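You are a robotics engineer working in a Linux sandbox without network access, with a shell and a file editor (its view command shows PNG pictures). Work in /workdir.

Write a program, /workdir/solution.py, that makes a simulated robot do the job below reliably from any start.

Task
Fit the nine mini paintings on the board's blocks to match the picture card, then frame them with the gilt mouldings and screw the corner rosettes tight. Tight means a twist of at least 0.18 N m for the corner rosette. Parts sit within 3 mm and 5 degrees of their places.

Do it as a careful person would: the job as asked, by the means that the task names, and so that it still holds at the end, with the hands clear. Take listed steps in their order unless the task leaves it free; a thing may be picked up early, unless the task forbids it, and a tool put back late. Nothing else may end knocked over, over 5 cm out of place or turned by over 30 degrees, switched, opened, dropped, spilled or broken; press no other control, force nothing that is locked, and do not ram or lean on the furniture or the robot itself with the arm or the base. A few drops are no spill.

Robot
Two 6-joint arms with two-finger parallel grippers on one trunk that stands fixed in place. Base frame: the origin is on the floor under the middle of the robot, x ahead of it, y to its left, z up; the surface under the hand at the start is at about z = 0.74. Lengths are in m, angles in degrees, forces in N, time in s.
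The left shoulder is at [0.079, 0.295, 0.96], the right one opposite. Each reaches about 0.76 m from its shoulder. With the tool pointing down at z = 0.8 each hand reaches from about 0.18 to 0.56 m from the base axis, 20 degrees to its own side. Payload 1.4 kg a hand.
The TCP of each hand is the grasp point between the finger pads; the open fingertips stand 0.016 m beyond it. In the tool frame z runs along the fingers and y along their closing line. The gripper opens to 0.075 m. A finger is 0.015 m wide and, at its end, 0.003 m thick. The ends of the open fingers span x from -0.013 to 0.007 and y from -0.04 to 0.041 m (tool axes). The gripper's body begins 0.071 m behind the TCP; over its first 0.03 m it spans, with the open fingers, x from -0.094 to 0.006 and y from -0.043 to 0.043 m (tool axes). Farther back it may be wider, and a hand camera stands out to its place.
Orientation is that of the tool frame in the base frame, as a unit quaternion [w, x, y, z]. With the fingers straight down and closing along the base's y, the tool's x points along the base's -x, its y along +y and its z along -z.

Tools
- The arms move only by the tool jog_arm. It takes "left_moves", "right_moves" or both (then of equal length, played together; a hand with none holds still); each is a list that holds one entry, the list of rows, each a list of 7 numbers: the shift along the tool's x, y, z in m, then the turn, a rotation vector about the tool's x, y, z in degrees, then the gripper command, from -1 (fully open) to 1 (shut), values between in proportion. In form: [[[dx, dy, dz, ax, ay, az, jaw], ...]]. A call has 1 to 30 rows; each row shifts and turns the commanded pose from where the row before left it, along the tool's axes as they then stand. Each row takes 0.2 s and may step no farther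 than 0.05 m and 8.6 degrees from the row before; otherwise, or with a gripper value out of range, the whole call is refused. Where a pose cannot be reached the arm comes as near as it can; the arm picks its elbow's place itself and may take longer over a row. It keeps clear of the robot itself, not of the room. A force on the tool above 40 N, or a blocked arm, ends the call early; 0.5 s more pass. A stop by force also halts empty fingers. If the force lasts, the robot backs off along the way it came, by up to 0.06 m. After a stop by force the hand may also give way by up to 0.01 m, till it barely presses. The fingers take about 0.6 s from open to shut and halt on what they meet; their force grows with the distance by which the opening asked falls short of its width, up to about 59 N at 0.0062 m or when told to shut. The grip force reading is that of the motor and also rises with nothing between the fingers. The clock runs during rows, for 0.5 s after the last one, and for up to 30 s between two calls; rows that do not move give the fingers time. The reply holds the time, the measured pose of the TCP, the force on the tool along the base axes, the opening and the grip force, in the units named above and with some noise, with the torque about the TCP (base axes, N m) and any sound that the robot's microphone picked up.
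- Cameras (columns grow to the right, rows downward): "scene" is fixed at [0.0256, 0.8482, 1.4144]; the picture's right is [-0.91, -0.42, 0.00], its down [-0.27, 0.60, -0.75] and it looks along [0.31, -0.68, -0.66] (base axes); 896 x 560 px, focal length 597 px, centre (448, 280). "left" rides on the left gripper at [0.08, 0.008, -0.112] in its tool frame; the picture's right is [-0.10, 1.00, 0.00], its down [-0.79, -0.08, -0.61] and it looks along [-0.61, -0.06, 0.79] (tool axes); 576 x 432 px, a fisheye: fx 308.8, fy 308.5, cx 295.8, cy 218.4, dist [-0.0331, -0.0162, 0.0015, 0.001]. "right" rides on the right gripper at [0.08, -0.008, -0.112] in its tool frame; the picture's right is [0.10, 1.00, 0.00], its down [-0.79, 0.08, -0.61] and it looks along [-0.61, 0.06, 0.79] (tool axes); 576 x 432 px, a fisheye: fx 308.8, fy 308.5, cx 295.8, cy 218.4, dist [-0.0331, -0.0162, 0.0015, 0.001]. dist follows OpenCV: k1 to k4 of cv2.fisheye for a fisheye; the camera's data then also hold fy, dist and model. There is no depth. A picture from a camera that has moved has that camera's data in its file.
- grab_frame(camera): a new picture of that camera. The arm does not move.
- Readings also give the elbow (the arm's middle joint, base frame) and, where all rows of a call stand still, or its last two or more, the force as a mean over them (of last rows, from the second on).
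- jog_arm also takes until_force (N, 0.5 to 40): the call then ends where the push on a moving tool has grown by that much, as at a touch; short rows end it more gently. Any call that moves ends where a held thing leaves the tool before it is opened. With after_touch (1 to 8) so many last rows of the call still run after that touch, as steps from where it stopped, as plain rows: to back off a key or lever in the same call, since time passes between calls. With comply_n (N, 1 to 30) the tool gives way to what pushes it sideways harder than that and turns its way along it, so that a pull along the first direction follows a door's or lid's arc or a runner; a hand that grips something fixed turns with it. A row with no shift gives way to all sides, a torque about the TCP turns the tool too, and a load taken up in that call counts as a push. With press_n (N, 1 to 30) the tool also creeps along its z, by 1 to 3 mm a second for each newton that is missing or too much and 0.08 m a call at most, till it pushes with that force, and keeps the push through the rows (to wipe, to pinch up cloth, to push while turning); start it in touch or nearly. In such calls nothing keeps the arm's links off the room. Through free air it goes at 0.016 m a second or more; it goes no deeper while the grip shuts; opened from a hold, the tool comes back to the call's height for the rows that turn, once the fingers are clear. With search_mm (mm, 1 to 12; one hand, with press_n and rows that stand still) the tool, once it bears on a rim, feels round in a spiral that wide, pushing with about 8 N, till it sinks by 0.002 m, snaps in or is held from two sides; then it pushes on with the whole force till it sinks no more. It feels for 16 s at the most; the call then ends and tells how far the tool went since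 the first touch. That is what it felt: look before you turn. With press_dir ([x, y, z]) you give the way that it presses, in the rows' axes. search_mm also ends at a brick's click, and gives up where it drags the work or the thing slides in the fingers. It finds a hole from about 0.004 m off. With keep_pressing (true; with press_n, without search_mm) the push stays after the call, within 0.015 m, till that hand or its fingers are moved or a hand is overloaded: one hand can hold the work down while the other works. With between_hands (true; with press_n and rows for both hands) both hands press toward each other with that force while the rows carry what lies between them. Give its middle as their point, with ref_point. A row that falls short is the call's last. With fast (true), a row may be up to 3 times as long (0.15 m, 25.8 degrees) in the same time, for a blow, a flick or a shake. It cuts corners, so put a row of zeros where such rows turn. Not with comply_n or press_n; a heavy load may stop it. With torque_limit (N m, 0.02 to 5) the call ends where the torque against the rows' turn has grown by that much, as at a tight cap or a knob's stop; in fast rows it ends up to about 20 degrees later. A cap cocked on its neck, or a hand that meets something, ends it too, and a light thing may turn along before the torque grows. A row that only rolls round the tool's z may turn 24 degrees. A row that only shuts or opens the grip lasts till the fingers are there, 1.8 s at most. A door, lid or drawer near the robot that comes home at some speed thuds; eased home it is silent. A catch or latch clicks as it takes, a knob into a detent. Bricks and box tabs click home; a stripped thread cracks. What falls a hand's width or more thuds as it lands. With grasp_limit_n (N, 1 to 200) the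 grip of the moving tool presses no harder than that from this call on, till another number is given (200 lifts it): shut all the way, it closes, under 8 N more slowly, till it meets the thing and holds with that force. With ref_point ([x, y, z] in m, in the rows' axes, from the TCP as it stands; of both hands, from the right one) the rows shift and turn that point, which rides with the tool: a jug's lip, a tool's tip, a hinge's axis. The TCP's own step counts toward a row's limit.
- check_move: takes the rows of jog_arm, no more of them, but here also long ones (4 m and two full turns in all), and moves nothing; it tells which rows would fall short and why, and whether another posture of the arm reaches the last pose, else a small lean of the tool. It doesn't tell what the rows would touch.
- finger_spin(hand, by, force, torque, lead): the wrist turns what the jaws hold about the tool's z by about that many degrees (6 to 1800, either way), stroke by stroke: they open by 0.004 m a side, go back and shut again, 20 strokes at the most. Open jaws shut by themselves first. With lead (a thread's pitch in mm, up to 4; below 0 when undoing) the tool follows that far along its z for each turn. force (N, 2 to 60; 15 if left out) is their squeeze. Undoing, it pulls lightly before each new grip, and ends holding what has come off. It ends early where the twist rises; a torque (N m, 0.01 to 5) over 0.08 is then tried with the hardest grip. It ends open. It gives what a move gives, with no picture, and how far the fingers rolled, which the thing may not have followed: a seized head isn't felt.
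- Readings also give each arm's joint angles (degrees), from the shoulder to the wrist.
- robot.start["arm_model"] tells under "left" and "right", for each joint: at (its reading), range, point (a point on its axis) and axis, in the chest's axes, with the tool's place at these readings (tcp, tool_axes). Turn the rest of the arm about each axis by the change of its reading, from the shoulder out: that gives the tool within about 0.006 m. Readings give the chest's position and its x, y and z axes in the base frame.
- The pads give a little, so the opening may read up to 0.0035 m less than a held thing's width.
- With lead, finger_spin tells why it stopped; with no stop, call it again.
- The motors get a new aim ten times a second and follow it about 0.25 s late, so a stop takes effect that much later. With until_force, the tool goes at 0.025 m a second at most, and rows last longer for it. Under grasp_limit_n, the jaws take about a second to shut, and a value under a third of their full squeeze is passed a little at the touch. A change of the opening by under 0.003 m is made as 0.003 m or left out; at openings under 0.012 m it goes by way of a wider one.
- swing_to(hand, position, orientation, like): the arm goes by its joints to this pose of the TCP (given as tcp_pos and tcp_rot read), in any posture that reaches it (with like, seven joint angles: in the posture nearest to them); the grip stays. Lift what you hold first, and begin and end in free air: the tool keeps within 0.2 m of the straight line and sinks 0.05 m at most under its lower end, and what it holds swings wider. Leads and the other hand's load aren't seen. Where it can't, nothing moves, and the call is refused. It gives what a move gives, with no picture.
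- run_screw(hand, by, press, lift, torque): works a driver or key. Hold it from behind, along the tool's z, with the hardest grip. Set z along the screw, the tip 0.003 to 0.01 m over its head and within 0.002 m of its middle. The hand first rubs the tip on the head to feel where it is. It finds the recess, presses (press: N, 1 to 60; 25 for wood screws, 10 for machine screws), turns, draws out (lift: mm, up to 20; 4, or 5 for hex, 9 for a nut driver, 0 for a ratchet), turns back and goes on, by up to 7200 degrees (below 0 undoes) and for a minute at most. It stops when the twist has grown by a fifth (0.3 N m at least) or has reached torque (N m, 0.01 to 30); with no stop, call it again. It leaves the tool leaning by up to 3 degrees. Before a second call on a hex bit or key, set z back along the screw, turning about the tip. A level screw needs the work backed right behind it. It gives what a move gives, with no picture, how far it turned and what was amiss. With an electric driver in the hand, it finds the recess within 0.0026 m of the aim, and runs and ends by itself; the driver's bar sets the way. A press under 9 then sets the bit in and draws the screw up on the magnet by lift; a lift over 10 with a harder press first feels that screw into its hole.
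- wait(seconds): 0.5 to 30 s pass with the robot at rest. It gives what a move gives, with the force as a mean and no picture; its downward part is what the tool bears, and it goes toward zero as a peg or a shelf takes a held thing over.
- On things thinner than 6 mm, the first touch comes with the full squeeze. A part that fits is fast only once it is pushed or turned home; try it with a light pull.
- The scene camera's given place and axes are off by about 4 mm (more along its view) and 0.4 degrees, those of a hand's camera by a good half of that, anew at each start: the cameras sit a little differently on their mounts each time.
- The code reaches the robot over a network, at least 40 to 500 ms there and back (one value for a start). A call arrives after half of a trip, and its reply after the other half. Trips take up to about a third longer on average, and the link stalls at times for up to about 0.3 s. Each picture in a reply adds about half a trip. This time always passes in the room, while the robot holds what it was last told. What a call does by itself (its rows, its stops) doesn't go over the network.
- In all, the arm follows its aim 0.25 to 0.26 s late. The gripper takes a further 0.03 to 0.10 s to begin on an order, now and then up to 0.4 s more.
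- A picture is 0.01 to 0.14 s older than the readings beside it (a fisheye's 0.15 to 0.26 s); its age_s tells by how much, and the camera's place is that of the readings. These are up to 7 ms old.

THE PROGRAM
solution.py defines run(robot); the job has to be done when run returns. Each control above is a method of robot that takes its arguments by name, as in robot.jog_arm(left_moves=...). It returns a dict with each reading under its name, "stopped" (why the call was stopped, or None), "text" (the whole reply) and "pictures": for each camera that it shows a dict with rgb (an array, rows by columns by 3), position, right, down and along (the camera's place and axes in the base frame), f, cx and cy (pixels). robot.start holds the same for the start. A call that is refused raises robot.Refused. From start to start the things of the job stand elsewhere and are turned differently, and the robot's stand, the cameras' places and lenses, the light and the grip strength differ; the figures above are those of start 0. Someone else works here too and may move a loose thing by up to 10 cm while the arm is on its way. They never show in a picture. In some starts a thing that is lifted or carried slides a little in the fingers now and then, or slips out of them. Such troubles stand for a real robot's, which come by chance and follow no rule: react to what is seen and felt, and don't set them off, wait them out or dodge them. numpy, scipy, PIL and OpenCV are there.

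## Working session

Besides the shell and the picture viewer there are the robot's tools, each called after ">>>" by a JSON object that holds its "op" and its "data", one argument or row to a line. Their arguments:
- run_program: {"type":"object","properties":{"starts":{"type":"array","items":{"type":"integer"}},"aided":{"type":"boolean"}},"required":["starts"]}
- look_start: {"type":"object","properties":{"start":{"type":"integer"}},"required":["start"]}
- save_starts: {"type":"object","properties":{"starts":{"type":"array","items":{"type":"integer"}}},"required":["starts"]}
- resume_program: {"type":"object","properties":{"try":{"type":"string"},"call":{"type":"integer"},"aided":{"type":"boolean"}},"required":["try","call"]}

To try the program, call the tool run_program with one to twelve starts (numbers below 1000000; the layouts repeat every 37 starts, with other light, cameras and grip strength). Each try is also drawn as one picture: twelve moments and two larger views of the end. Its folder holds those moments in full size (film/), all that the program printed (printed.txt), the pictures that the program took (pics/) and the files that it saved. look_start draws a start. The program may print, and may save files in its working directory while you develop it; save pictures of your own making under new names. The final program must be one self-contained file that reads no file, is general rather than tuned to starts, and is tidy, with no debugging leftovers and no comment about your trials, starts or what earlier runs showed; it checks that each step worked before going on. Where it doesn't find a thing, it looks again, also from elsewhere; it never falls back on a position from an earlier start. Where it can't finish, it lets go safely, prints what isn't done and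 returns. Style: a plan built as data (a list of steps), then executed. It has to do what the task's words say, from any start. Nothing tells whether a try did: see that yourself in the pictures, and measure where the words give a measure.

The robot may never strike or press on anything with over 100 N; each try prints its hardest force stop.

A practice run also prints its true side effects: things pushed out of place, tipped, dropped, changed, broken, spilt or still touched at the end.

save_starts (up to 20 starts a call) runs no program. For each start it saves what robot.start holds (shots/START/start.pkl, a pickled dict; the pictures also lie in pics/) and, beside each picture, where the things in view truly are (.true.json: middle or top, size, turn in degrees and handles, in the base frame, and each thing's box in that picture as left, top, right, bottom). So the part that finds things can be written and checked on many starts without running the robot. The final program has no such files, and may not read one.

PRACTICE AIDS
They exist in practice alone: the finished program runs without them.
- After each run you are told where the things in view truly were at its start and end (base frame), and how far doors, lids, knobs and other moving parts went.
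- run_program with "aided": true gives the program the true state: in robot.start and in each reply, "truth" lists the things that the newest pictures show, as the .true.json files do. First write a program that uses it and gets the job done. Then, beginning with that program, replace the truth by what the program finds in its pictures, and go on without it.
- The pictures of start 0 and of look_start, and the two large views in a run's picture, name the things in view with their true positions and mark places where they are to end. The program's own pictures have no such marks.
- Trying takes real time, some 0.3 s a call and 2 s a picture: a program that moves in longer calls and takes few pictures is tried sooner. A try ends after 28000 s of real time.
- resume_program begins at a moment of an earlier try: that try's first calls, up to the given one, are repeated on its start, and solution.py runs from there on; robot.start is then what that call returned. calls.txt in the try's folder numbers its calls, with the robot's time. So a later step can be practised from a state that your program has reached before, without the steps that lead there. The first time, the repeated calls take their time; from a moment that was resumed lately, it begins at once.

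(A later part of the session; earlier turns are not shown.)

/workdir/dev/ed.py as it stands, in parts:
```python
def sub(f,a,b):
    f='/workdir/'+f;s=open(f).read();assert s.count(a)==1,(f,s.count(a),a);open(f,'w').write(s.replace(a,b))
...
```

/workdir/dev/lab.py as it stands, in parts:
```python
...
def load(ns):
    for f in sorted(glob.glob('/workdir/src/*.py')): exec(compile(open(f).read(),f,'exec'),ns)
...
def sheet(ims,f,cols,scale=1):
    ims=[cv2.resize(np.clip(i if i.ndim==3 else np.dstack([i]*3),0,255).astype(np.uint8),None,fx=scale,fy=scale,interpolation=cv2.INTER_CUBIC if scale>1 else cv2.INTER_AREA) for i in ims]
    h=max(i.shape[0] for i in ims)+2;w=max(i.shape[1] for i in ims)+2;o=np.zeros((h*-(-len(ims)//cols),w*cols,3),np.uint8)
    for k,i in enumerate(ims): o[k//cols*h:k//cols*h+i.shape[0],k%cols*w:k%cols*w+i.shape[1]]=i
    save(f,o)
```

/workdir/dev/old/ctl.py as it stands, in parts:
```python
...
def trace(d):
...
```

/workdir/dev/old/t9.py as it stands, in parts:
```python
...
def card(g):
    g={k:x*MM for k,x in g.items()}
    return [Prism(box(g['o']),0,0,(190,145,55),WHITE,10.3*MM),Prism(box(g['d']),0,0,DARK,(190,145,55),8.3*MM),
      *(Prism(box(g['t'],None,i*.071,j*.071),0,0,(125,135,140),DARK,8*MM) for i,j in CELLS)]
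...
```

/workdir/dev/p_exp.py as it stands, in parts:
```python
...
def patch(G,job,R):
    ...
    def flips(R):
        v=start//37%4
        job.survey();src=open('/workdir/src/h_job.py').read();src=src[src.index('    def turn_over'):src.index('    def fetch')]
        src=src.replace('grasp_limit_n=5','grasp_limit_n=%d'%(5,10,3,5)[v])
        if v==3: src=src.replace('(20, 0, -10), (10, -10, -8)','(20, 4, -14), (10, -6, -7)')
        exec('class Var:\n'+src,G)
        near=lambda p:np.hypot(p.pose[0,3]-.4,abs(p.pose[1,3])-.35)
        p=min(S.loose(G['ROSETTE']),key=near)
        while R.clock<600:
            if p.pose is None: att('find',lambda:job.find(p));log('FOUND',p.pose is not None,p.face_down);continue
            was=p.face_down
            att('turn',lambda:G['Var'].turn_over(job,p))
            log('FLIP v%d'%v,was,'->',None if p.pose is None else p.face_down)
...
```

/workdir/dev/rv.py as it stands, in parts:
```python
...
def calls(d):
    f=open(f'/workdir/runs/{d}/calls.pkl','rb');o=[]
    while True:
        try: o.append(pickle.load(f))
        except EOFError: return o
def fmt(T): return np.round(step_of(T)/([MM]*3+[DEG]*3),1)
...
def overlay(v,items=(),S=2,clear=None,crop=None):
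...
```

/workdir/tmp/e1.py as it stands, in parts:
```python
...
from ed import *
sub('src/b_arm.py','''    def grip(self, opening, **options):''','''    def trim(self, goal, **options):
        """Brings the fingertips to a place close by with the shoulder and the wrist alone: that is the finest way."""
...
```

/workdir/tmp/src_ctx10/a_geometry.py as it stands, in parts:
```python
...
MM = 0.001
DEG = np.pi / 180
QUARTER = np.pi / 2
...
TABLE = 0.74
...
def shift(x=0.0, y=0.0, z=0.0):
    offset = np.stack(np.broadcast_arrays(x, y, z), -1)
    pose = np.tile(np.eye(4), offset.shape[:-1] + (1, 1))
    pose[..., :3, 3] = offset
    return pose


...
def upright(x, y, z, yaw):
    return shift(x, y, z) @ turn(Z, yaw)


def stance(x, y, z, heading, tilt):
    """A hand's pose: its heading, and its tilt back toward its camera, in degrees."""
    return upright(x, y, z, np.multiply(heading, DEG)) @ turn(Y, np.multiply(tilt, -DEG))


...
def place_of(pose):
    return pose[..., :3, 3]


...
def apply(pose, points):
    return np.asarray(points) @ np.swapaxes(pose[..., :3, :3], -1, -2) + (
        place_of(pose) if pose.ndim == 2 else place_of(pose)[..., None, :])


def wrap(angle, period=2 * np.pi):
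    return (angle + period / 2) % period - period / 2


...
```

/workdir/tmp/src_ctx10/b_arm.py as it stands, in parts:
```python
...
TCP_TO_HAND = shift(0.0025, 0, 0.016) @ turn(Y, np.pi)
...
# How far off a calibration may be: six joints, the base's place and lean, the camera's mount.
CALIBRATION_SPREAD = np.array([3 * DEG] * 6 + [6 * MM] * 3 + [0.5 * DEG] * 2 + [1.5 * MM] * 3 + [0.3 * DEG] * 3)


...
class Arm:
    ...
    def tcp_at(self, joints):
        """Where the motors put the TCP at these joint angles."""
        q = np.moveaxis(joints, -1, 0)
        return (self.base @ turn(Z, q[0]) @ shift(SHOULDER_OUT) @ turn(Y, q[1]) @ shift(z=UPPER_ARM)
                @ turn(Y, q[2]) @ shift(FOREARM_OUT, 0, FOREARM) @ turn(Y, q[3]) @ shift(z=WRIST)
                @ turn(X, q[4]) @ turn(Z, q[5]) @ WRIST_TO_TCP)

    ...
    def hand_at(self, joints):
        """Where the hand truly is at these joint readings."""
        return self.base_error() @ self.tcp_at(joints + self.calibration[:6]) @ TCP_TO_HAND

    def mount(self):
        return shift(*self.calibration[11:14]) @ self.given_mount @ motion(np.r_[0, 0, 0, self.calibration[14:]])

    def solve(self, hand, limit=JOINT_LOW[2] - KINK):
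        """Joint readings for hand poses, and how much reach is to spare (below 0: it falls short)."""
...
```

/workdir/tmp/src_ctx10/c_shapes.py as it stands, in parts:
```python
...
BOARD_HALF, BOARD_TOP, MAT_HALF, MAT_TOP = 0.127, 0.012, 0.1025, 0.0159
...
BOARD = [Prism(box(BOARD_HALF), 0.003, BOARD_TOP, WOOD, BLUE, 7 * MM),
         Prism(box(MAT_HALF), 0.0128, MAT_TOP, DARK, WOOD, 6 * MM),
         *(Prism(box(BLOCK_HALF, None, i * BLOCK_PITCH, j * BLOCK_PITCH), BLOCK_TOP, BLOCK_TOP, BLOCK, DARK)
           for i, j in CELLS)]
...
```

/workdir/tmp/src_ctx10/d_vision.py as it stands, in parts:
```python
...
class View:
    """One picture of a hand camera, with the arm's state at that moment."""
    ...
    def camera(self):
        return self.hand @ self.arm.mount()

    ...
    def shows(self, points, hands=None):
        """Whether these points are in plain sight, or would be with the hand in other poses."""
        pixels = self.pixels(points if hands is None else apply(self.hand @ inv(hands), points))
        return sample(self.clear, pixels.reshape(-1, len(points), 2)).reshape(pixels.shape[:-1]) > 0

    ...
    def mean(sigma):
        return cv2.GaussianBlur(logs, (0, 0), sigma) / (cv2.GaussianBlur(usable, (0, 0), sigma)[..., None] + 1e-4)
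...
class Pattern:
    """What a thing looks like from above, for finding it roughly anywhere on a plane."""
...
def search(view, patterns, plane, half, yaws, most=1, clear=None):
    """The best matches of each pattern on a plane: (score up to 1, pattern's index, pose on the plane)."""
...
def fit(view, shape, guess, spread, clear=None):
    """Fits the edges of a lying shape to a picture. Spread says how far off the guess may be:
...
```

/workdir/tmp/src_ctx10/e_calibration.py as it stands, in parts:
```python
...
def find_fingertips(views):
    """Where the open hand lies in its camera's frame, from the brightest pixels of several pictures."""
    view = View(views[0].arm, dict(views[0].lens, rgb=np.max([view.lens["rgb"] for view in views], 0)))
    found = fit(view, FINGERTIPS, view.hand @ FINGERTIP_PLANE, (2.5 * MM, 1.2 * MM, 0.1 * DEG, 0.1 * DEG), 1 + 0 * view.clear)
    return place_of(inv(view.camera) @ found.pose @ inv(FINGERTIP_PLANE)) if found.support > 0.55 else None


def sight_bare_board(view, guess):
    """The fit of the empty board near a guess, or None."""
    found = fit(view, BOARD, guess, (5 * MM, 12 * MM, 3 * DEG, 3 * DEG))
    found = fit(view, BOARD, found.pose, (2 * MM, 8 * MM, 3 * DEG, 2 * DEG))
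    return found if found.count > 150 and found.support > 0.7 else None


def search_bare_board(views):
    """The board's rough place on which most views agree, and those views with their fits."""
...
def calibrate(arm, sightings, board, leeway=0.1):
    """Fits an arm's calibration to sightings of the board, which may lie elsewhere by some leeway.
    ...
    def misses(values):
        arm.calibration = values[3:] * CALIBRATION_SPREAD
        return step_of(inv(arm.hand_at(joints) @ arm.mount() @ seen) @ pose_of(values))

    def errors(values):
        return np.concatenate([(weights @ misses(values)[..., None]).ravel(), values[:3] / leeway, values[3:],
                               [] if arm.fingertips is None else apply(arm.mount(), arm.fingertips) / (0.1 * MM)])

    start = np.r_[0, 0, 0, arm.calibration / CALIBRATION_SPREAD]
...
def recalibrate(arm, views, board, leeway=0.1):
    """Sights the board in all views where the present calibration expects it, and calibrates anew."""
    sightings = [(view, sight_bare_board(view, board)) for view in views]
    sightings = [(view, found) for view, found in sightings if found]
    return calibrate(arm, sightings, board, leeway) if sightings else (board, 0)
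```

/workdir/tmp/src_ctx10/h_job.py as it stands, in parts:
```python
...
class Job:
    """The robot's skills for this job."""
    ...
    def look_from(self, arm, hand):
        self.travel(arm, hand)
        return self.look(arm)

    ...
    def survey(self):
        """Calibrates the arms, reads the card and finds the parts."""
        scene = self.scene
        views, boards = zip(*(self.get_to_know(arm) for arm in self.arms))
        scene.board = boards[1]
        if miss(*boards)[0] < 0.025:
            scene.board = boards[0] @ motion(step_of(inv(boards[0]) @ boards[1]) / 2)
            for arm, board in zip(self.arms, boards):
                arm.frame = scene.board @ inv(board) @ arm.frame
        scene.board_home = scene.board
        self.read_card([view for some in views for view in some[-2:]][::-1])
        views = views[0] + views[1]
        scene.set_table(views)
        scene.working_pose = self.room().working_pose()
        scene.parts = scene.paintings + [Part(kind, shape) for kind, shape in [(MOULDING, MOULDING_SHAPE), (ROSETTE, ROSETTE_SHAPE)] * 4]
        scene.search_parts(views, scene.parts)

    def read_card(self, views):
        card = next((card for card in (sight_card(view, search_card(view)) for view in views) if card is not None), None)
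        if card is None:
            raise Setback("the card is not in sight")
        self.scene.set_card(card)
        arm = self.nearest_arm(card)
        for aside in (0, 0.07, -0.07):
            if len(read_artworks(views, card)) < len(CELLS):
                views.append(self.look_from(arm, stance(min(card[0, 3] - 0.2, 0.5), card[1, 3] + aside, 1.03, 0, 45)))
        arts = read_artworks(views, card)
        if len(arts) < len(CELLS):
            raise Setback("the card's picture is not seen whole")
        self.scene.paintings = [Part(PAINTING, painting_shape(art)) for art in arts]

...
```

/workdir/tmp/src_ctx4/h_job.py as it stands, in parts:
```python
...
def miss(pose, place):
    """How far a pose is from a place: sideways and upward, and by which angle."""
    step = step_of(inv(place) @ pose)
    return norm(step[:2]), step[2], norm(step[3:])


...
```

```bash
cd /workdir/dev; cat lab.py; cat ../src/d_vision.py
```

```text
"""dev helpers: load src modules into one namespace, record and replay logs"""
import glob,os,pickle,time,sys,json
import numpy as np, cv2
np.set_printoptions(precision=2,suppress=True,linewidth=190)
def source(): return '\n\n'.join(open(f).read() for f in sorted(glob.glob('/workdir/src/*.py')))
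def load(ns):
    for f in sorted(glob.glob('/workdir/src/*.py')): exec(compile(open(f).read(),f,'exec'),ns)
class Rec:
    def __init__(s,robot):
        s.robot=robot;s.start=robot.start;s.Refused=robot.Refused;s.log=[('start',{},robot.start,0)];s.last=robot.start;s.t0=time.time();s.truth=robot.start.get('truth')
    def __getattr__(s,name):
        if name.startswith('__'): raise AttributeError(name)
        def f(**k):
            t=time.time();r=getattr(s.robot,name)(**k);rr=dict(r)
            if 'pictures' in r: rr['pictures']={c:dict(p,rgb=None,png=cv2.imencode('.png',p['rgb'])[1]) for c,p in r['pictures'].items()}
            s.log.append((name,k,rr,time.time()-t))
            if 'left_tcp_pos' in r: s.last=r
            if 'truth' in r and name=='grab_frame': s.truth=r['truth']
            return r
        return f
    def save(s): pickle.dump(s.log,open('log.pkl','wb'))
def readlog(d):
    L=pickle.load(open(f'/workdir/runs/{d}/log.pkl' if '/' not in d else d,'rb'))
    for e in L:
        for p in e[2].get('pictures',{}).values():
            if p['rgb'] is None: p['rgb']=cv2.imdecode(p['png'],1)
    return L
def save(f,im): cv2.imwrite(f,np.ascontiguousarray(np.clip(im,0,255).astype(np.uint8)[...,::-1] if im.ndim==3 else np.clip(im,0,255).astype(np.uint8)))
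def sheet(ims,f,cols,scale=1):
    ims=[cv2.resize(np.clip(i if i.ndim==3 else np.dstack([i]*3),0,255).astype(np.uint8),None,fx=scale,fy=scale,interpolation=cv2.INTER_CUBIC if scale>1 else cv2.INTER_AREA) for i in ims]
    h=max(i.shape[0] for i in ims)+2;w=max(i.shape[1] for i in ims)+2;o=np.zeros((h*-(-len(ims)//cols),w*cols,3),np.uint8)
    for k,i in enumerate(ims): o[k//cols*h:k//cols*h+i.shape[0],k%cols*w:k%cols*w+i.shape[1]]=i
    save(f,o)
# --------------------------------------------------------------------------------------- vision

OPPONENT = np.array([(0.2, 0.2, 0.2), (0.7, 0, -0.7), (-0.6, 1.2, -0.6)], np.float32).T


@dataclass
class Fit:
    """A pose found in a picture, its covariance, and the number and share of edges that bear it out."""
    pose: np.ndarray
    covariance: np.ndarray
    count: int
    support: float


class View:
    """One picture of a hand camera, with the arm's state at that moment."""

    def __init__(self, arm, picture):
        self.arm, self.joints, self.lens = arm, arm.joints.copy(), picture
        self.rgb = cv2.GaussianBlur(picture["rgb"].astype(np.float32), (0, 0), 0.6)
        rows, columns = np.indices(self.rgb.shape[:2])
        self.clear = (np.hypot((columns - picture["cx"]) / picture["f"], (rows - picture["cy"]) / picture["fy"]) < 0.93
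                      ).astype(np.uint8)
        for points in (finger_points(arm.gap, 1), finger_points(arm.gap, -1), palm_points(arm.gap)):
            self.clear = self.without([apply(self.hand, points)])

    @property
    def hand(self):
        return self.arm.hand_at(self.joints)

    @property
    def camera(self):
        return self.hand @ self.arm.mount()

    def pixels(self, points):
        x, y, z = np.moveaxis(apply(inv(self.camera), points), -1, 0)
        off_axis = np.hypot(x, y) + 1e-12
        angle = np.minimum(np.arctan2(off_axis, z), 1.4)
        scale = angle * np.polyval([*self.lens["dist"][::-1], 1], angle ** 2) / off_axis
        return np.stack([self.lens["f"] * x * scale + self.lens["cx"], self.lens["fy"] * y * scale + self.lens["cy"]], -1)

    def without(self, bodies):
        """The mask of usable pixels, less those that the hulls of these sets of points cover."""
        clear = self.clear.copy()
        for points in bodies:
            corners = points[cv2.convexHull(self.pixels(points).astype(np.float32), returnPoints=False)[:, 0]]
            border = np.linspace(corners, np.roll(corners, -1, 0), 8, axis=1).reshape(-1, 3)
            border = np.round(self.pixels(border)).astype(np.int32)
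            cv2.polylines(cv2.fillPoly(clear, [border], 0), [border], True, 0, 5)
        return clear

    def shows(self, points, hands=None):
        """Whether these points are in plain sight, or would be with the hand in other poses."""
        pixels = self.pixels(points if hands is None else apply(self.hand @ inv(hands), points))
        return sample(self.clear, pixels.reshape(-1, len(points), 2)).reshape(pixels.shape[:-1]) > 0

    def steepness(self, pose):
        """The sine of the angle at which the camera looks down on a place."""
        return unit(place_of(self.camera) - place_of(pose))[2]

    def flatten(self, plane, half, grain, clear=None):
        """The picture as it falls on a plane (columns along its x, rows along its y), and where it is usable."""
        steps = [np.arange(-round(h / grain), round(h / grain) + 1) * grain for h in np.broadcast_to(half, 2)]
        x, y = np.meshgrid(*steps)
        pixels = self.pixels(apply(plane, np.stack([x, y, 0 * x], -1)))
        return sample(self.rgb, pixels), sample(self.clear if clear is None else clear, pixels).astype(np.float32)


def sample(image, pixels):
    return cv2.remap(image, pixels.astype(np.float32), None, cv2.INTER_LINEAR)


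def contrasts(rgb, usable, width):
    """Local colour contrast: it hardly depends on exposure, colour cast or shade."""
    def mean(sigma):
        return cv2.GaussianBlur(logs, (0, 0), sigma) / (cv2.GaussianBlur(usable, (0, 0), sigma)[..., None] + 1e-4)
    logs = np.log(rgb + 8) @ OPPONENT * usable[..., None]
    contrast = 5 * (mean(0.6) - mean(width))
    return contrast / np.sqrt(1 + (contrast ** 2).sum(-1, keepdims=True)) * usable[..., None]


class Pattern:
    """What a thing looks like from above, for finding it roughly anywhere on a plane."""

    def __init__(self, shape, grain, width):
        self.outline, self.grain, self.width = shape[0].outline, grain, width
        self.reach = int(norm(shape[0].outline, axis=1).max() / grain + 2 * width)
        size = 8 * self.reach + 1
        rgb, self.footprint = np.full((size, size, 3), shape[0].ground or BLUE, np.float32), np.zeros((size, size), np.float32)
        for prism in shape:
            corners = np.round(prism.outline / grain * 4).astype(np.int32) + 4 * self.reach
            cv2.fillPoly(self.footprint, [corners], 1)
            if prism.ground:
                cv2.fillPoly(rgb, [corners], prism.colour)
            else:
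                warp = cv2.getAffineTransform(np.float32(box(0.5, None, 0.5, 0.5)[:3] * (len(prism.colour) - 1)), np.float32(corners[:3]))
                cv2.warpAffine(prism.colour, warp, (size, size), rgb, borderMode=cv2.BORDER_TRANSPARENT)
        rgb = cv2.GaussianBlur(rgb, (0, 0), 1.5)[::4, ::4]
        self.footprint = cv2.dilate(self.footprint[::4, ::4], np.ones((2 * int(width) + 1,) * 2))
        self.contrasts = contrasts(rgb, np.ones_like(self.footprint), width) * self.footprint[..., None]

    def turned(self, yaw):
        warp = cv2.getRotationMatrix2D((self.reach, self.reach), -yaw / DEG, 1)
        return [cv2.warpAffine(layer, warp, self.footprint.shape) for layer in (self.contrasts, self.footprint)]


def search(view, patterns, plane, half, yaws, most=1, clear=None):
    """The best matches of each pattern on a plane: (score up to 1, pattern's index, pose on the plane)."""
    grain, reach = patterns[0].grain, patterns[0].reach
    seen = contrasts(*view.flatten(plane, np.add(half, reach * grain), grain, clear), patterns[0].width)
    scores = np.zeros((len(patterns), len(yaws), seen.shape[0] - 2 * reach, seen.shape[1] - 2 * reach), np.float32)
    for k, yaw in enumerate(yaws):
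        turned = [pattern.turned(yaw) for pattern in patterns]
        energy = cv2.matchTemplate((seen ** 2).sum(-1), turned[0][1], cv2.TM_CCORR)
        for index, (wanted, _) in enumerate(turned):
            scores[index, k] = 2 * cv2.matchTemplate(seen, wanted, cv2.TM_CCORR) / (energy + (wanted ** 2).sum())
    matches = []
    for index, score in enumerate(scores):
        best = score.max(0)
        for _ in range(most):
            row, column = np.unravel_index(best.argmax(), best.shape)
            x, y = (np.array([column, row]) - np.array(best.shape[::-1]) // 2) * grain
            pose = upright(x, y, 0, yaws[score[:, row, column].argmax()])
            matches.append((float(best[row, column]), index, plane @ pose))
            taken = 1.8 * patterns[index].outline @ pose[:2, :2].T / grain + (column, row)
            cv2.fillPoly(best, [np.round(taken).astype(np.int32)], -1)
    return sorted(matches, key=lambda match: -match[0])


def visible_edges(shape, eye):
    """Edge points that an eye sees, their outward directions and the colour steps across them (0: any)."""
    edges = []
    for index, prism in enumerate(shape):
        points, outward, sides = prism.rim
        bottoms, tops, dark = (np.broadcast_to(value, len(prism.outline))[sides] for value in (prism.bottom, prism.top, prism.dark_sides))
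        facing = ((eye[:2] - points) * outward[:, :2]).sum(1) > 0
        steps, shown = 0 * outward, sides >= 0
        if prism.ground:
            change = np.log(np.broadcast_to(np.add(prism.ground, 8), (len(prism.outline), 3))[sides] / np.add(prism.colour, 8))
            steps, shown = change - 0.7 * change.mean(1, keepdims=True), change.any(1)
            steps /= (steps * change).sum(1, keepdims=True) + 1e-9
        for heights, chosen in ((np.where(facing, bottoms, tops), shown), (tops, shown & facing & dark)):
            edges.append(np.c_[points, heights, outward, steps, [index] * len(points)][chosen])
    edges = np.vstack(edges)
    for index, prism in enumerate(shape):
        below = np.flatnonzero((edges[:, 2] < np.min(prism.top) - 0.5 * MM) & (edges[:, 9] != index) & np.less(prism.bottom, prism.top).all())
        points = edges[below, :3]
        through = points + (eye - points) * ((np.min(prism.top) - points[:, 2:]) / (eye[2] - points[:, 2:]))
        edges = np.delete(edges, below[prism.covers(np.linspace(points, through, 4)[1:, :, :2], 1.5 * MM).any(0)], 0)
    return np.split(edges[:, :9], 3, axis=1)


class Probes:
    """The picture along short lines across the edges of a shape at a supposed pose."""

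    def __init__(self, view, shape, pose, clear, length):
        points, outward, steps = visible_edges(shape, apply(inv(pose), place_of(view.camera)))
        pixels = view.pixels(apply(pose, points))
        along, out = (view.pixels(apply(pose, points + 1e-4 * way)) - pixels for way in (np.cross((0, 0, 1), outward), outward))
        across = unit(along[:, ::-1] * (1, -1))
        across *= np.sign((across * out).sum(1))[:, None]
        self.tolerance = np.hypot(1, 0.5 * MM * (across * out).sum(1) / 1e-4)
        self.offsets = np.arange(-length, length + 0.25, 0.5)
        lines = pixels[:, None] + across[:, None] * np.arange(-length - 2, length + 2.25, 0.5)[:, None]
        colours, usable = sample(view.rgb, lines) + 8, sample(clear, lines)
        usable = usable[:, 2:-6] * usable[:, 6:-2]
        self.slopes = np.stack([((view.pixels(apply(pose @ motion(1e-6 * way), points)) - pixels) * across).sum(1) / 1e-6
                                for way in np.eye(6)], 1)
        change = np.log(colours[:, 8:] / colours[:, :-8])
        signed = steps.any(1)[:, None]
        strength = np.where(signed, 2 * (change * steps[:, None]).sum(-1), 5 * norm(change @ OPPONENT, axis=-1) - 0.2)
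        self.strength = np.tanh(np.maximum(strength, 0)) * usable
        self.rise = colours[:, 6:-2] - colours[:, 2:-6]
        self.weights = np.where(signed[..., None], steps[:, None], change @ OPPONENT @ OPPONENT.T) / (colours[:, 8:] + colours[:, :-8])
        self.usable = usable[:, len(self.offsets) // 2] > 0

    def score(self, steps):
        """How well the edges would agree with the picture after each of these small motions."""
        index = np.clip(np.round(2 * (steps @ self.slopes.T - self.offsets[0])), 0, len(self.offsets) - 1).astype(int)
        return self.strength[np.arange(len(self.slopes)), index].sum(1)

    def nearest(self, window):
        """The offset of the edge nearest to each line's middle, in pixels, and its strength."""
        lines = np.arange(len(self.slopes))
        peak = (self.strength * np.exp(-(self.offsets / window) ** 2 / 2)).argmax(1)
        rise = np.maximum((self.rise * self.weights[lines, peak][:, None]).sum(-1), 0) ** 2
        offset = self.offsets[peak]
        for _ in range(4):
            near = rise * np.exp(-((self.offsets - offset[:, None]) / 1.5) ** 2 / 2) + 1e-12
            offset = near @ self.offsets / near.sum(1)
        return offset, self.strength[lines, peak] * self.usable


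def fit(view, shape, guess, spread, clear=None):
    """Fits the edges of a lying shape to a picture. Spread says how far off the guess may be:
    sideways, in height (which moves a thing along the line of sight), in lean and in yaw."""
    basis = np.diag(np.array(spread)[[0, 0, 1, 2, 2, 3]])
    sight = unit(apply(inv(guess), place_of(view.camera)))
    basis[:3, 2] = sight / max(sight[2], 0.5) * spread[1]
    return fit_within(view, shape, guess, basis, view.clear if clear is None else clear)


def fit_held(view, shape, load, slide, sink, swing):
    """Fits a shape that the fingers hold: it may have slid and sunk between them, and swung about their closing line."""
    pitch = np.arctan2(load[0, 2], load[2, 2])
    heading = np.round(yaw_of(turn(Y, -pitch) @ load) / QUARTER) * QUARTER
    load = shift(load[0, 3], 0, load[2, 3]) @ turn(Y, pitch) @ turn(Z, heading)
    pinch = inv(load) @ shift(z=PINCH)
    axes = pinch[:3, :3]
    basis = np.block([[axes, np.cross(place_of(pinch), axes.T).T], [0 * axes, axes]])
    return fit_within(view, shape, view.hand @ load, basis * (slide, 0.4 * MM, sink, 0.4 * DEG, swing, 0.4 * DEG), view.clear)


def fit_within(view, shape, guess, basis, clear):
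    """Fits a shape's edges to a picture; the basis holds the likely errors of the guess as its columns."""
    prior = inv(basis @ basis.T)
    probes, step = Probes(view, shape, guess, clear, 20), np.zeros(6)
    if probes.usable.sum() < 8:
        return Fit(guess, inv(prior), 0, 0.0)
    draws = np.vstack([np.random.default_rng(0).normal(size=(400, 6)), np.kron(np.linspace(-2, 2, 16)[:, None], np.eye(6))])
    for scale in (1, 1, 0.6, 0.4, 0.25, 0.15):
        steps = np.vstack([step, step + scale * draws @ basis.T])
        step = steps[(probes.score(steps) - 0.01 * probes.usable.sum() * ((steps @ prior) * steps).sum(1)).argmax()]
        draws = np.roll(draws, 1, axis=1)
    pose = guess @ motion(step)
    for window in (4, 3, 2, 1.5, 1.5, 1.5):
        probes = Probes(view, shape, pose, clear, 8)
        offset, strength = probes.nearest(window)
        drift, step = step_of(inv(guess) @ pose), np.zeros(6)
        for _ in range(3):
            weights = strength ** 2 / (1 + ((offset - probes.slopes @ step) / (0.4 * window)) ** 2) ** 2
            covariance = inv(probes.slopes.T * weights @ probes.slopes + prior)
            step = covariance @ (probes.slopes.T * weights @ offset - prior @ drift)
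        pose = pose @ motion(step)
    count = int(((abs(offset - probes.slopes @ step) < probes.tolerance) & (strength > 0.4)).sum())
    return Fit(pose, covariance, count, count / max(probes.usable.sum(), 1))


def likeness(view, pose, arts):
    """How like each artwork (rows) a painting's face is, turned by each number of quarters (columns)."""
    def features(rgb):
        logs = cv2.GaussianBlur(np.log(rgb[3:-3, 3:-3] + 8) @ OPPONENT, (0, 0), 1.2)[seen]
        return unit((logs - logs.mean(0)).ravel())
    face, usable = view.flatten(pose @ shift(z=0.012), 0.025, 0.05 / (len(arts[0]) - 1))
    seen = usable[3:-3, 3:-3] > 0
    if seen.mean() < 0.6:
        return np.zeros((len(arts), 4))
    return np.array([[features(np.rot90(art, -quarters)) for quarters in range(4)] for art in arts]) @ features(face)
```

```bash
cd /workdir/dev; cat > t11.py <<'EOF'
from rv import *
import os,sys
def raw_views(d,name,upto=70,j=None):
    j=j or Job(Rb);a=j.arms[name=='right'];vs=[]
    for n in sorted(int(f[:-4]) for f in os.listdir(f'/workdir/runs/{d}/views')):
        if n>upto or len(vs)==15: break
        r=pickle.load(open(f'/workdir/runs/{d}/views/{n}.pkl','rb'))
        if r['arm']!=name: continue
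        a.joints,a.gap,a.given_mount=r['joints'],r['gap'],r['mount'];v=View(a,dict(r['lens'],rgb=cv2.imdecode(r['png'],1)));v.n=n;vs.append(v)
    return j,a,vs
def true_board(d):
    for n,_,_,r in calls(d):
        for t in r.get('truth',[]):
            if 'board' in t['name']: return upright(*t['centre'][:2],TABLE,wrap(t['yaw']*DEG,QUARTER))
U=np.array([DEG]*6+[MM]*3+[DEG]*2+[MM]*3+[DEG]*3)
if __name__=='__main__':
  d=sys.argv[1]
  for name in sys.argv[2:]:
    j,a,vs=raw_views(d,name);T=true_board(d);print(fmt(T))
    a.fingertips=find_fingertips(vs[:8]);print('tips',a.fingertips/MM,apply(a.mount(),a.fingertips)/MM)
    board,s=search_bare_board(vs[:8])
    for v,f in s: print(v.n,f.count,'%.2f'%f.support,fmt(f.pose))
    board,k=calibrate(a,s,board);print(fmt(board),k,a.calibration/U)
    for _ in range(2): board,k=recalibrate(a,vs,board);print(fmt(board),k,a.calibration/U)
    ims=[]
    for v in vs:
        f=sight_bare_board(v,board);print(v.n,np.round(v.joints/DEG),f and (f.count,round(f.support,2),fmt(inv(board)@f.pose)))
        ims.append(overlay(v,[(BOARD,f.pose if f else board)],.8))
    sheet(ims,'/workdir/tmp/a.png',4)
    s=[(v,sight_bare_board(v,board)) for v in vs];s=[x for x in s if x[1]]
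    b2,k=calibrate(a,s,T,leeway=.002);print('fixed',fmt(b2),k,a.calibration/U)
    for v,f in s: print(v.n,fmt(inv(b2)@v.camera@inv(a.hand_at(v.joints)@a.mount())@f.pose) if 0 else '',end='')
EOF
python t11.py 040_start2008 left
```

```text
[489. -45. 740.   0.   0. -11.]
tips [  1.6 -18.3 150. ] [-0.2  1.7 -2.2]
8 414 1.00 [515.3 -22.1 732.9   4.2  -7.3 -12.9]
10 497 0.98 [505.1 -24.2 731.8   4.   -6.6 -13.4]
12 355 1.00 [513.4 -55.5 751.2   0.4  -7.8 -13.3]
[451.1 -52.3 740.    0.    0.  -12.6] 3 [ 0.2 -0.6  3.4  4.6  1.7 -0.6  0.2  0.1  7.2  0.4  0.3  1.1 -1.9  2.7  0.4  0.1  0. ]
[452.1 -53.9 740.    0.    0.  -12.3] 13 [-0.1  0.5  0.5  7.4  1.6 -1.  -0.   0.  -2.2  0.7 -0.3  0.2 -1.8  2.1 -0.   0.   0. ]
[452.5 -53.4 740.    0.    0.  -12.2] 13 [-0.   0.5  0.5  7.4  1.6 -1.  -0.  -0.  -2.2  0.7 -0.3  0.2 -1.8  2.1 -0.   0.   0. ]
4 [ 34.  42.  43.  76.   0. -55.] None
6 [ 10.  26.  69.  80.  -0. -80.] None
8 [17.  8. 93. 57.  7. 15.] (414, np.float64(1.0), array([ 3.2,  0.5,  0.2, -0. , -0.4, -0.1]))
10 [19.  7. 94. 79.  0. 19.] (497, np.float64(0.98), array([-0.2, -0.6, -0.5, -0.2,  0.1, -0. ]))
12 [-10.  26.  68.  80.  -0.  80.] (355, np.float64(1.0), array([-4.5,  0.3, -1.5,  0. ,  0.6, -0.1]))
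14 [-32.  19.  78.  68. -10. -30.] (486, np.float64(0.98), array([-0.4,  0.8, -0.4,  0.2,  0.1,  0.1]))
16 [-44.  -7. 110.  41. -29. -35.] (475, np.float64(0.99), array([-0.3,  1.2,  0.6,  0.3, -0.1,  0. ]))
18 [-29.  11.  98.  30. -20. -22.] (267, np.float64(0.98), array([-0.3,  2.5,  0.7,  0.3, -0. ,  0.2]))
20 [ -30.   55.   58.   57.    8. -104.] (329, np.float64(0.95), array([ 2.1, -2.2,  1.3, -0.3, -0. , -0.1]))
23 [-57.  59.  38.  72. -36. -85.] (458, np.float64(0.96), array([ 0.4, -1.7, -0.2, -0.3,  0.1,  0.2]))
25 [-48.  11. 103.  25. -12. -15.] (481, np.float64(0.99), array([-0.4,  0.8,  0.9,  0.1, -0. , -0. ]))
27 [-38.  35.  95.  10.  11.  19.] (457, np.float64(0.98), array([-1.8,  0.5, -0.3,  0. , -0. , -0.1]))
30 [-39.  38.  54.  61.   6.  21.] (462, np.float64(0.99), array([ 0.2, -1.1,  0.5,  0.1,  0.2,  0. ]))
32 [-32.  52.  61.  48.  32.  71.] (437, np.float64(0.98), array([ 1.3, -0.6, -0.5, -0.1, -0. , -0.1]))
35 [-56.  49.  39.  78. -11. 110.] (460, np.float64(1.0), array([-2.5, -0.5, -0.4,  0.1,  0.2,  0. ]))
fixed [487.7 -45.  740.    0.    0.  -11. ] 13 [ 1.2  0.5  0.5  7.4  1.6 -1.  27.6 -0.  -2.1  0.7 -0.3  0.2 -1.8  2.1 -0.   0.   0. ]
8 10 12 14 16 18 20 23 25 27 30 32 35 
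```

```bash
cd /workdir/dev; cat > t12.py <<'EOF'
from t11 import *
import re,glob
seen=set();rows=[]
for f in sorted(glob.glob('/workdir/runs/0[2-9]*/trace.txt'))[::-1]:
    d=f.split('/')[-2];st=d.split('start')[1]
    if st in seen: continue
    L=[l for l in open(f) if 'get_to_know' in l][:2]
    if len(L)<2: continue
    try: T=true_board(d)
    except Exception as e: continue
    if T is None: continue
    seen.add(st)
    for l in L:
        m=re.search(r'get_to_know (\w+) \(([-\d.]+) ([-\d.]+) [-\d.]+ h([-\d]+) t[-\d]+\) \w+ \[(.*)\]',l)
        a=Job(Rb).arms[m[1]=='right'];c=np.array(m[5].split(),float);a.calibration=c*U
        B=upright(float(m[2]),float(m[3]),TABLE,float(m[4])*DEG)
        o=[]
        for fr in (np.eye(4),T@inv(B)):
            a.frame=fr
            b=Job(Rb).arms[m[1]=='right']
            hs=stance(np.array([.3,.3,.45,.45,.33]),a.side*np.array([.15,.45,.15,.45,.3]),.8,0,0);q=b.solve(hs)[0]
            o.append((place_of(a.hand_at(q))-place_of(hs)).mean(0)/MM)
        print(st,m[1],'board err',fmt(B)[[0,1,5]]-fmt(T)[[0,1,5]],'q',c[1:6],'tip err uncorr',o[0].round(),'true',o[1].round())
EOF
python t12.py
```

```text
2008 left board err [-36.  -8.  -1.] q [ 0.5  0.5  7.4  1.6 -1. ] tip err uncorr [-34.  -4.   3.] true [-4.  2.  3.]
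2008 right board err [2. 5. 0.] q [ 0.6  0.3 -0.8 -0.9  2.6] tip err uncorr [2. 4. 1.] true [-0. -1.  1.]
1148 left board err [ 2. -6. -1.] q [ 0.5  0.6 -1.5  1.  -4.8] tip err uncorr [ 3. -7.  1.] true [-3. -0.  1.]
1148 right board err [ 6. -1. -1.] q [ 0.4  0.3 -1.4  0.5 -0.3] tip err uncorr [ 5. -2.  2.] true [ 5. -1.  2.]
1111 left board err [ 2. -7. -1.] q [ 0.4  0.5 -1.5  1.  -5. ] tip err uncorr [ 4. -7.  2.] true [-2.  1.  2.]
1111 right board err [ 5. -1. -1.] q [ 0.3  0.5 -1.5  0.4 -0.6] tip err uncorr [ 4. -3.  2.] true [ 6. -1.  2.]
1074 left board err [ 2. -7. -1.] q [ 0.5  0.6 -1.5  1.  -5. ] tip err uncorr [ 3. -7.  2.] true [-3.  0.  2.]
1074 right board err [ 6. -2. -1.] q [ 0.4  0.3 -1.3  0.5 -0.5] tip err uncorr [ 4. -2. -1.] true [ 4.  0. -1.]
1037 left board err [ 2. -6. -1.] q [ 0.3  0.4 -1.3  0.9 -5. ] tip err uncorr [ 4. -6.  2.] true [-2. -0.  2.]
1037 right board err [ 6. -2. -1.] q [ 0.4  0.2 -1.4  0.4 -1. ] tip err uncorr [ 5. -2.  2.] true [5. 0. 2.]
8 left board err [10. -4.  0.] q [ 1.2 -0.  -2.5  0.2 -2.2] tip err uncorr [10. -2. -0.] true [ 0.  2. -0.]
8 right board err [21.  1.  0.] q [ 1.  -0.1 -4.4  0.9  1.5] tip err uncorr [19. -1.  2.] true [-2. -2.  2.]
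7 left board err [23.  0.  0.] q [ 0.1 -0.9 -4.2 -1.3 -2.5] tip err uncorr [23.  2.  1.] true [-0.  2.  1.]
7 right board err [7. 7. 0.] q [ 0.8 -0.1 -2.4 -0.9  2.9] tip err uncorr [11.  6.  2.] true [ 4. -1.  2.]
5 left board err [-8.  5.  1.] q [ 0.6 -0.1  2.6 -1.1  1.9] tip err uncorr [-11.   5.   1.] true [0. 2. 1.]
5 right board err [7. 3. 1.] q [ 0.5  0.4 -2.1 -0.6  0.1] tip err uncorr [7. 1. 3.] true [-7. -0.  3.]
4 left board err [1. 6. 1.] q [ 0.5  0.3 -0.2 -1.5  2.5] tip err uncorr [-0.  6.  2.] true [2. 2. 2.]
4 right board err [-9.  1.  1.] q [ 0.3  0.3  1.2 -1.1 -3.2] tip err uncorr [-6. -0.  2.] true [-5.  0.  2.]
3 left board err [-3. -2.  0.] q [0.8 0.3 0.1 0.5 0.9] tip err uncorr [-1. -0.  1.] true [2. 2. 1.]
3 right board err [-12.   0.   0.] q [ 0.4  0.2  2.6 -0.2  0.5] tip err uncorr [-11.   0.   2.] true [1. 0. 2.]
0 left board err [4. 5. 0.] q [ 0.6  0.2 -0.8 -1.9  1. ] tip err uncorr [ 4.  6. -3.] true [-0.  1. -3.]
0 right board err [19. -6. -1.] q [ 0.4  0.4 -4.4  1.7 -2.3] tip err uncorr [17. -7.  1.] true [ 4. -1.  1.]
9 left board err [-19.  -3.   0.] q [ 0.5  0.3  4.3  0.8 -0.7] tip err uncorr [-19.  -1.   2.] true [-0.  2.  2.]
9 right board err [-4.  5.  1.] q [ 0.9  0.5 -0.4 -2.4 -2.7] tip err uncorr [-1.  4.  1.] true [-2.  1.  1.]
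83 left board err [-19.  -3.   0.] q [ 0.5  0.4  4.1  0.8 -0.5] tip err uncorr [-19.  -1.   2.] true [0. 2. 2.]
83 right board err [-3.  4.  1.] q [ 1.1  0.2 -0.2 -2.4 -2.7] tip err uncorr [ 0.  4. -0.] true [-2.  2. -0.]
46 left board err [-19.  -3.   0.] q [ 0.5  0.6  3.9  0.8 -0.5] tip err uncorr [-19.  -1.   2.] true [-0.  2.  2.]
46 right board err [-4.  4.  1.] q [ 0.9  0.3 -0.2 -2.4 -3. ] tip err uncorr [0. 4. 1.] true [-1.  1.  1.]
27 left board err [-15.  -7.   0.] q [ 1.  -0.5  4.2  1.2 -0.6] tip err uncorr [-16.  -4.   1.] true [-1.  3.  1.]
27 right board err [ 1. -5. -1.] q [ 0.8  0.7 -0.   2.   1. ] tip err uncorr [-4. -6.  2.] true [ 2. -5.  2.]
194 left board err [-19.  -3.   0.] q [ 0.6  0.5  4.   0.9 -0.7] tip err uncorr [-19.  -2.   2.] true [0. 1. 2.]
194 right board err [-3.  5.  1.] q [ 1.   0.3 -0.2 -2.4 -2.6] tip err uncorr [-0.  4.  1.] true [-3.  0.  1.]
157 left board err [-19.  -3.   0.] q [ 0.6  0.3  4.2  0.9 -0.5] tip err uncorr [-19.  -2.   2.] true [0. 1. 2.]
157 right board err [-3.  4.  1.] q [ 1.2  0.1 -0.2 -2.3 -3.4] tip err uncorr [0. 3. 1.] true [-2.  1.  1.]
120 left board err [-19.  -3.   0.] q [ 0.4  0.5  4.1  0.8 -0.7] tip err uncorr [-19.  -1.   2.] true [-0.  2.  2.]
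120 right board err [-2.  5.  1.] q [ 1.1  0.1 -0.1 -2.4 -2.8] tip err uncorr [0. 4. 2.] true [-3.  0.  2.]
12 left board err [3. 6. 1.] q [ 0.4  0.5 -0.4 -2.   2. ] tip err uncorr [-1.  8.  2.] true [1. 4. 2.]
12 right board err [ 4. -3.  0.] q [ 1.1  0.4 -1.   1.8  3.9] tip err uncorr [ 2. -2.  2.] true [-2.  1.  2.]
1 left board err [ 2. -7. -1.] q [ 0.4  0.6 -1.5  1.  -5.2] tip err uncorr [ 3. -7.  2.] true [-3.  0.  2.]
1 right board err [ 6. -1.  0.] q [ 0.6  0.4 -1.6  0.5 -0.8] tip err uncorr [ 5. -2.  1.] true [-1. -1.  1.]
32 left board err [  3. -10.   0.] q [ 1.3 -0.5 -0.8  2.4 -2.1] tip err uncorr [ 6. -8.  2.] true [3. 2. 2.]
32 right board err [-2.  4.  0.] q [ 0.3  0.   0.4 -0.3  2.9] tip err uncorr [-2.  2.  1.] true [ 0. -2.  1.]
23 left board err [-13.  -1.  -1.] q [ 0.7  0.7  2.6 -0.3 -0.8] tip err uncorr [-15.   2.   2.] true [-8.  1.  2.]
23 right board err [-13.   7.   0.] q [ 0.9 -0.3  2.8 -2.5 -1. ] tip err uncorr [-10.   5.   2.] true [ 3. -2.  2.]
22 left board err [-10. -15.  -1.] q [ 0.4  0.2  1.   4.7 -1.1] tip err uncorr [ -4. -14.   2.] true [2. 0. 2.]
22 right board err [-11.  -3.  -1.] q [0.3 0.4 3.7 1.2 0.8] tip err uncorr [-17.  -4.   3.] true [ 0. -2.  3.]
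20 left board err [-3.  5.  1.] q [ 0.6  0.3  0.8 -1.2  4. ] tip err uncorr [-4.  7.  1.] true [2. 0. 1.]
20 right board err [-12.   1.   0.] q [0.4 0.2 2.7 0.4 3.1] tip err uncorr [-11.   1.   2.] true [1. 0. 2.]
2 left board err [-5. -5.  0.] q [ 0.5  0.4  0.3  1.5 -0.9] tip err uncorr [-3. -4.  1.] true [2. 1. 1.]
2 right board err [ 7. -1.  0.] q [ 0.7  0.  -1.7  1.1  3.1] tip err uncorr [ 8. -1.  1.] true [1. 0. 1.]
6 left board err [-10.  -1.   0.] q [0.3 0.7 1.4 0.7 2.9] tip err uncorr [-9.  0.  1.] true [1. 1. 1.]
6 right board err [ 3. -4.  0.] q [ 0.7 -0.2 -0.   1.  -1.3] tip err uncorr [ 1. -5. -0.] true [-2. -1. -0.]
```

```bash
cd /workdir/dev; python - <<'EOF'
from ed import *
sub('src/b_arm.py','''CALIBRATION_SPREAD = np.array([3 * DEG] * 6 + [6 * MM] * 3 + [0.5 * DEG] * 2 + [1.5 * MM] * 3 + [0.3 * DEG] * 3)
''','''CALIBRATION_SPREAD = np.array([3 * DEG] * 6 + [0.03, 0.03, 6 * MM] + [0.5 * DEG] * 2 + [1.5 * MM] * 3 + [0.3 * DEG] * 3)
USUAL_POSTURE = np.array([0, 35, 85, 60, 0, 0]) * DEG  # here the fingertips lie within millimetres of where they are read
''')
sub('src/e_calibration.py','''        return np.concatenate([(weights @ misses(values)[..., None]).ravel(), values[:3] / leeway, values[3:],
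''','''        return np.concatenate([(weights @ misses(values)[..., None]).ravel(), values[:3] / leeway, values[3:],
                               place_of(arm.hand_at(USUAL_POSTURE) - arm.tcp_at(USUAL_POSTURE) @ TCP_TO_HAND) / (4 * MM),
''')
sub('src/h_job.py','if miss(*boards)[0] < 0.025:','if miss(*boards)[0] < 0.018:')
sub('src/h_job.py','''                views.append(self.look_from(arm, stance(min(card[0, 3] - 0.2, 0.5), card[1, 3] + aside, 1.03, 0, 45)))
''','''                hand = stance(min(card[0, 3] - 0.2, 0.5), card[1, 3] + aside, 1.03, 0, 45)
                views.append(self.look_from(arm, shift(min(arm.solve(hand)[1] - 0.02, 0)) @ hand))
''')
EOF
cat > t13.py <<'EOF'
from t11 import *
import glob
j=Job(Rb);print(fmt(j.arms[0].hand_at(USUAL_POSTURE)))
seen=set()
for f in sorted(glob.glob('/workdir/runs/0[2-9]*/trace.txt'))[::-1]:
    d=f.split('/')[-2];st=int(d.split('start')[1])%37
    if st in seen or len([l for l in open(f) if 'get_to_know' in l])<2: continue
    T=true_board(d)
    if T is None: continue
    seen.add(st);o=[];B=[]
    for name in('left','right'):
        j,a,vs=raw_views(d,name,90)
        a.fingertips=find_fingertips(vs[:8]);board,s=search_bare_board(vs[:8]);board,k=calibrate(a,s,board)
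        for _ in range(2): board,k=recalibrate(a,vs,board)
        o+=[len(s),k,fmt(board)[[0,1,5]]-fmt(T)[[0,1,5]]];B.append(board)
    print(d,*o,'%.0f'%(miss(*B)[0]/MM),flush=True)
EOF
timeout 560 python t13.py
```

```text
[427.1 300.  849.3   0.   -0.    0. ]
040_start2008 3 13 [ 0.3 -3.7 -1. ] 6 13 [ 0.8  0.5 -0.5] 4
038_start1148 3 10 [ 0.   0.1 -0.5] 1 10 [ 0.4  1.2 -0.5] 1
035_start8 5 12 [-0.7 -1.2  0.1] 1 11 [ 1.5  2.2 -0.1] 4
035_start7 4 11 [-0.6 -2.   0.1] 1 11 [-2.4  1.1 -0.2] 4
035_start5 6 13 [ 2.9 -0.8  0.6] 6 12 [-0.6  1.9  0.4] 4
035_start4 5 12 [ 0.9 -1.4  0.2] 5 13 [-2.7  0.6  0.6] 4
035_start3 4 11 [-1.  -1.2  0. ] 4 11 [ 0.7 -0.2  0. ] 2
035_start0 4 11 [-0.2 -1.1 -0. ] 2 11 [-0.5  0.2 -0.2] 1
034_start9 6 13 [ 2.  -0.9  0.4] 6 13 [-2.2  0.1  0.8] 4
034_start27 6 13 [ 2.1 -1.8 -0.2] 5 13 [ 2.8  1.8 -0.3] 4
034_start12 6 13 [ 2.2 -2.3  0.2] 5 12 [ 2.1 -0.7 -0.3] 2
033_start32 5 13 [-0.5 -0.6 -0.1] 6 13 [0.7 1.  0.1] 2
033_start23 6 13 [ 1.9 -1.8 -0.6] 6 13 [-1.2  1.2  0. ] 4
033_start22 4 12 [-2.8 -0.3 -0.7] 2 12 [ 5.5  1.1 -0.6] 8
033_start20 3 10 [ 0.  -1.2  0.4] 3 10 [1.2 0.6 0.3] 2
033_start2 4 11 [-0.8 -0.1  0.1] 3 10 [-0.8  0.   0.2] 0
031_start6 5 12 [-0.3 -0.8  0.1] 5 11 [0.1 0.6 0.4] 1
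```

```bash
cd /workdir/dev; cat > t14.py <<'EOF'
from t11 import *
for d,name in (('035_start8','right'),('035_start7','right'),('038_start1148','right'),('040_start2008','left'),('033_start22','right')):
    j,a,vs=raw_views(d,name,90);T=true_board(d);print(d,fmt(T))
    pattern=Pattern(BOARD,3*MM,4)
    for v in vs[:8]:
        sh=v.shows(apply(T,BOARD[0].hull)).mean()
        if sh<.2: continue
        m=search(v,[pattern],shift(.45,0,TABLE+MAT_TOP),(.27,.3),np.arange(-45,45,5)*DEG)[0];g=m[2]@shift(z=-MAT_TOP);o=[]
        for sp in ((5,12,3,3),(6,20,5,3)):
            f=fit(v,BOARD,g,np.multiply(sp,(MM,MM,DEG,DEG)));f=fit(v,BOARD,f.pose,(2*MM,8*MM,3*DEG,2*DEG));o.append((f.count,round(float(f.support),2)))
        print('  ',v.n,'shown %.2f score %.2f'%(sh,m[0]),fmt(inv(T)@g)[[0,1,5]],o)
EOF
python t14.py
```

```text
035_start8 [457. 120. 740.   0.   0.  -5.]
   40 shown 0.39 score 0.22 [-31.4 -66.    0. ] [(103, 0.6), (102, 0.6)]
   42 shown 0.79 score 0.35 [-24.  22.   0.] [(388, 0.97), (388, 0.97)]
   44 shown 0.36 score 0.41 [-24.9 -71.4   0. ] [(228, 0.57), (229, 0.57)]
   46 shown 0.69 score 0.29 [-83.1 -25.3   0. ] [(225, 0.72), (224, 0.71)]
   48 shown 0.52 score 0.18 [ 41.3 -35.5   0. ] [(65, 0.16), (87, 0.21)]
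   50 shown 0.34 score 0.16 [247.8  81.9  25. ] [(92, 0.18), (92, 0.18)]
035_start7 [410. 136. 740.   0.   0.  -5.]
   40 shown 0.24 score 0.17 [198.9 182.  -35. ] [(43, 0.2), (62, 0.28)]
   42 shown 0.67 score 0.33 [-47.5 -65.4   0. ] [(214, 0.52), (214, 0.52)]
   44 shown 0.47 score 0.41 [-25.5 -75.5   5. ] [(227, 0.61), (235, 0.63)]
   46 shown 0.58 score 0.35 [-21.  -23.9   0. ] [(353, 0.99), (353, 0.99)]
   48 shown 0.43 score 0.21 [280.6 177.1  30. ] [(120, 0.23), (124, 0.23)]
038_start1148 [345.  66. 740.   0.   0.   1.]
   43 shown 0.64 score 0.48 [  5.2 -48.1  -1. ] [(210, 0.46), (210, 0.46)]
   45 shown 0.37 score 0.43 [ -0.8 -48.   -1. ] [(155, 0.42), (155, 0.42)]
   47 shown 0.47 score 0.50 [-3.1 -2.9 -1. ] [(268, 0.99), (268, 0.99)]
   49 shown 0.31 score 0.25 [-9.1 -5.8 -1. ] [(111, 0.99), (111, 0.99)]
040_start2008 [489. -45. 740.   0.   0. -11.]
   8 shown 0.60 score 0.35 [22.5 25.8 -9. ] [(414, 1.0), (414, 1.0)]
   10 shown 0.92 score 0.31 [ 6.6 28.8 -4. ] [(497, 0.98), (497, 0.98)]
   12 shown 0.62 score 0.37 [ 25.2 -19.6  -4. ] [(355, 1.0), (355, 1.0)]
   14 shown 1.00 score 0.24 [ 33.4 -30.2   1. ] [(194, 0.37), (194, 0.37)]
   16 shown 0.60 score 0.23 [148.6 -41.4   1. ] [(94, 0.18), (95, 0.18)]
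   18 shown 0.38 score 0.24 [102.8 -25.9   1. ] [(53, 0.14), (54, 0.14)]
033_start22 [430.  90. 740.   0.   0.   0.]
   40 shown 0.39 score 0.29 [23. 12.  0.] [(190, 1.0), (190, 1.0)]
   42 shown 0.79 score 0.38 [26. 12.  0.] [(473, 1.0), (473, 1.0)]
   44 shown 0.48 score 0.40 [ 17. -36.   0.] [(208, 0.58), (208, 0.58)]
   46 shown 0.62 score 0.35 [ 20. -33.  -5.] [(181, 0.39), (181, 0.39)]
   48 shown 0.47 score 0.29 [ 26. -27.  -5.] [(152, 0.5), (152, 0.5)]
   50 shown 0.25 score 0.28 [29. 33.  0.] [(120, 0.99), (120, 0.99)]
```

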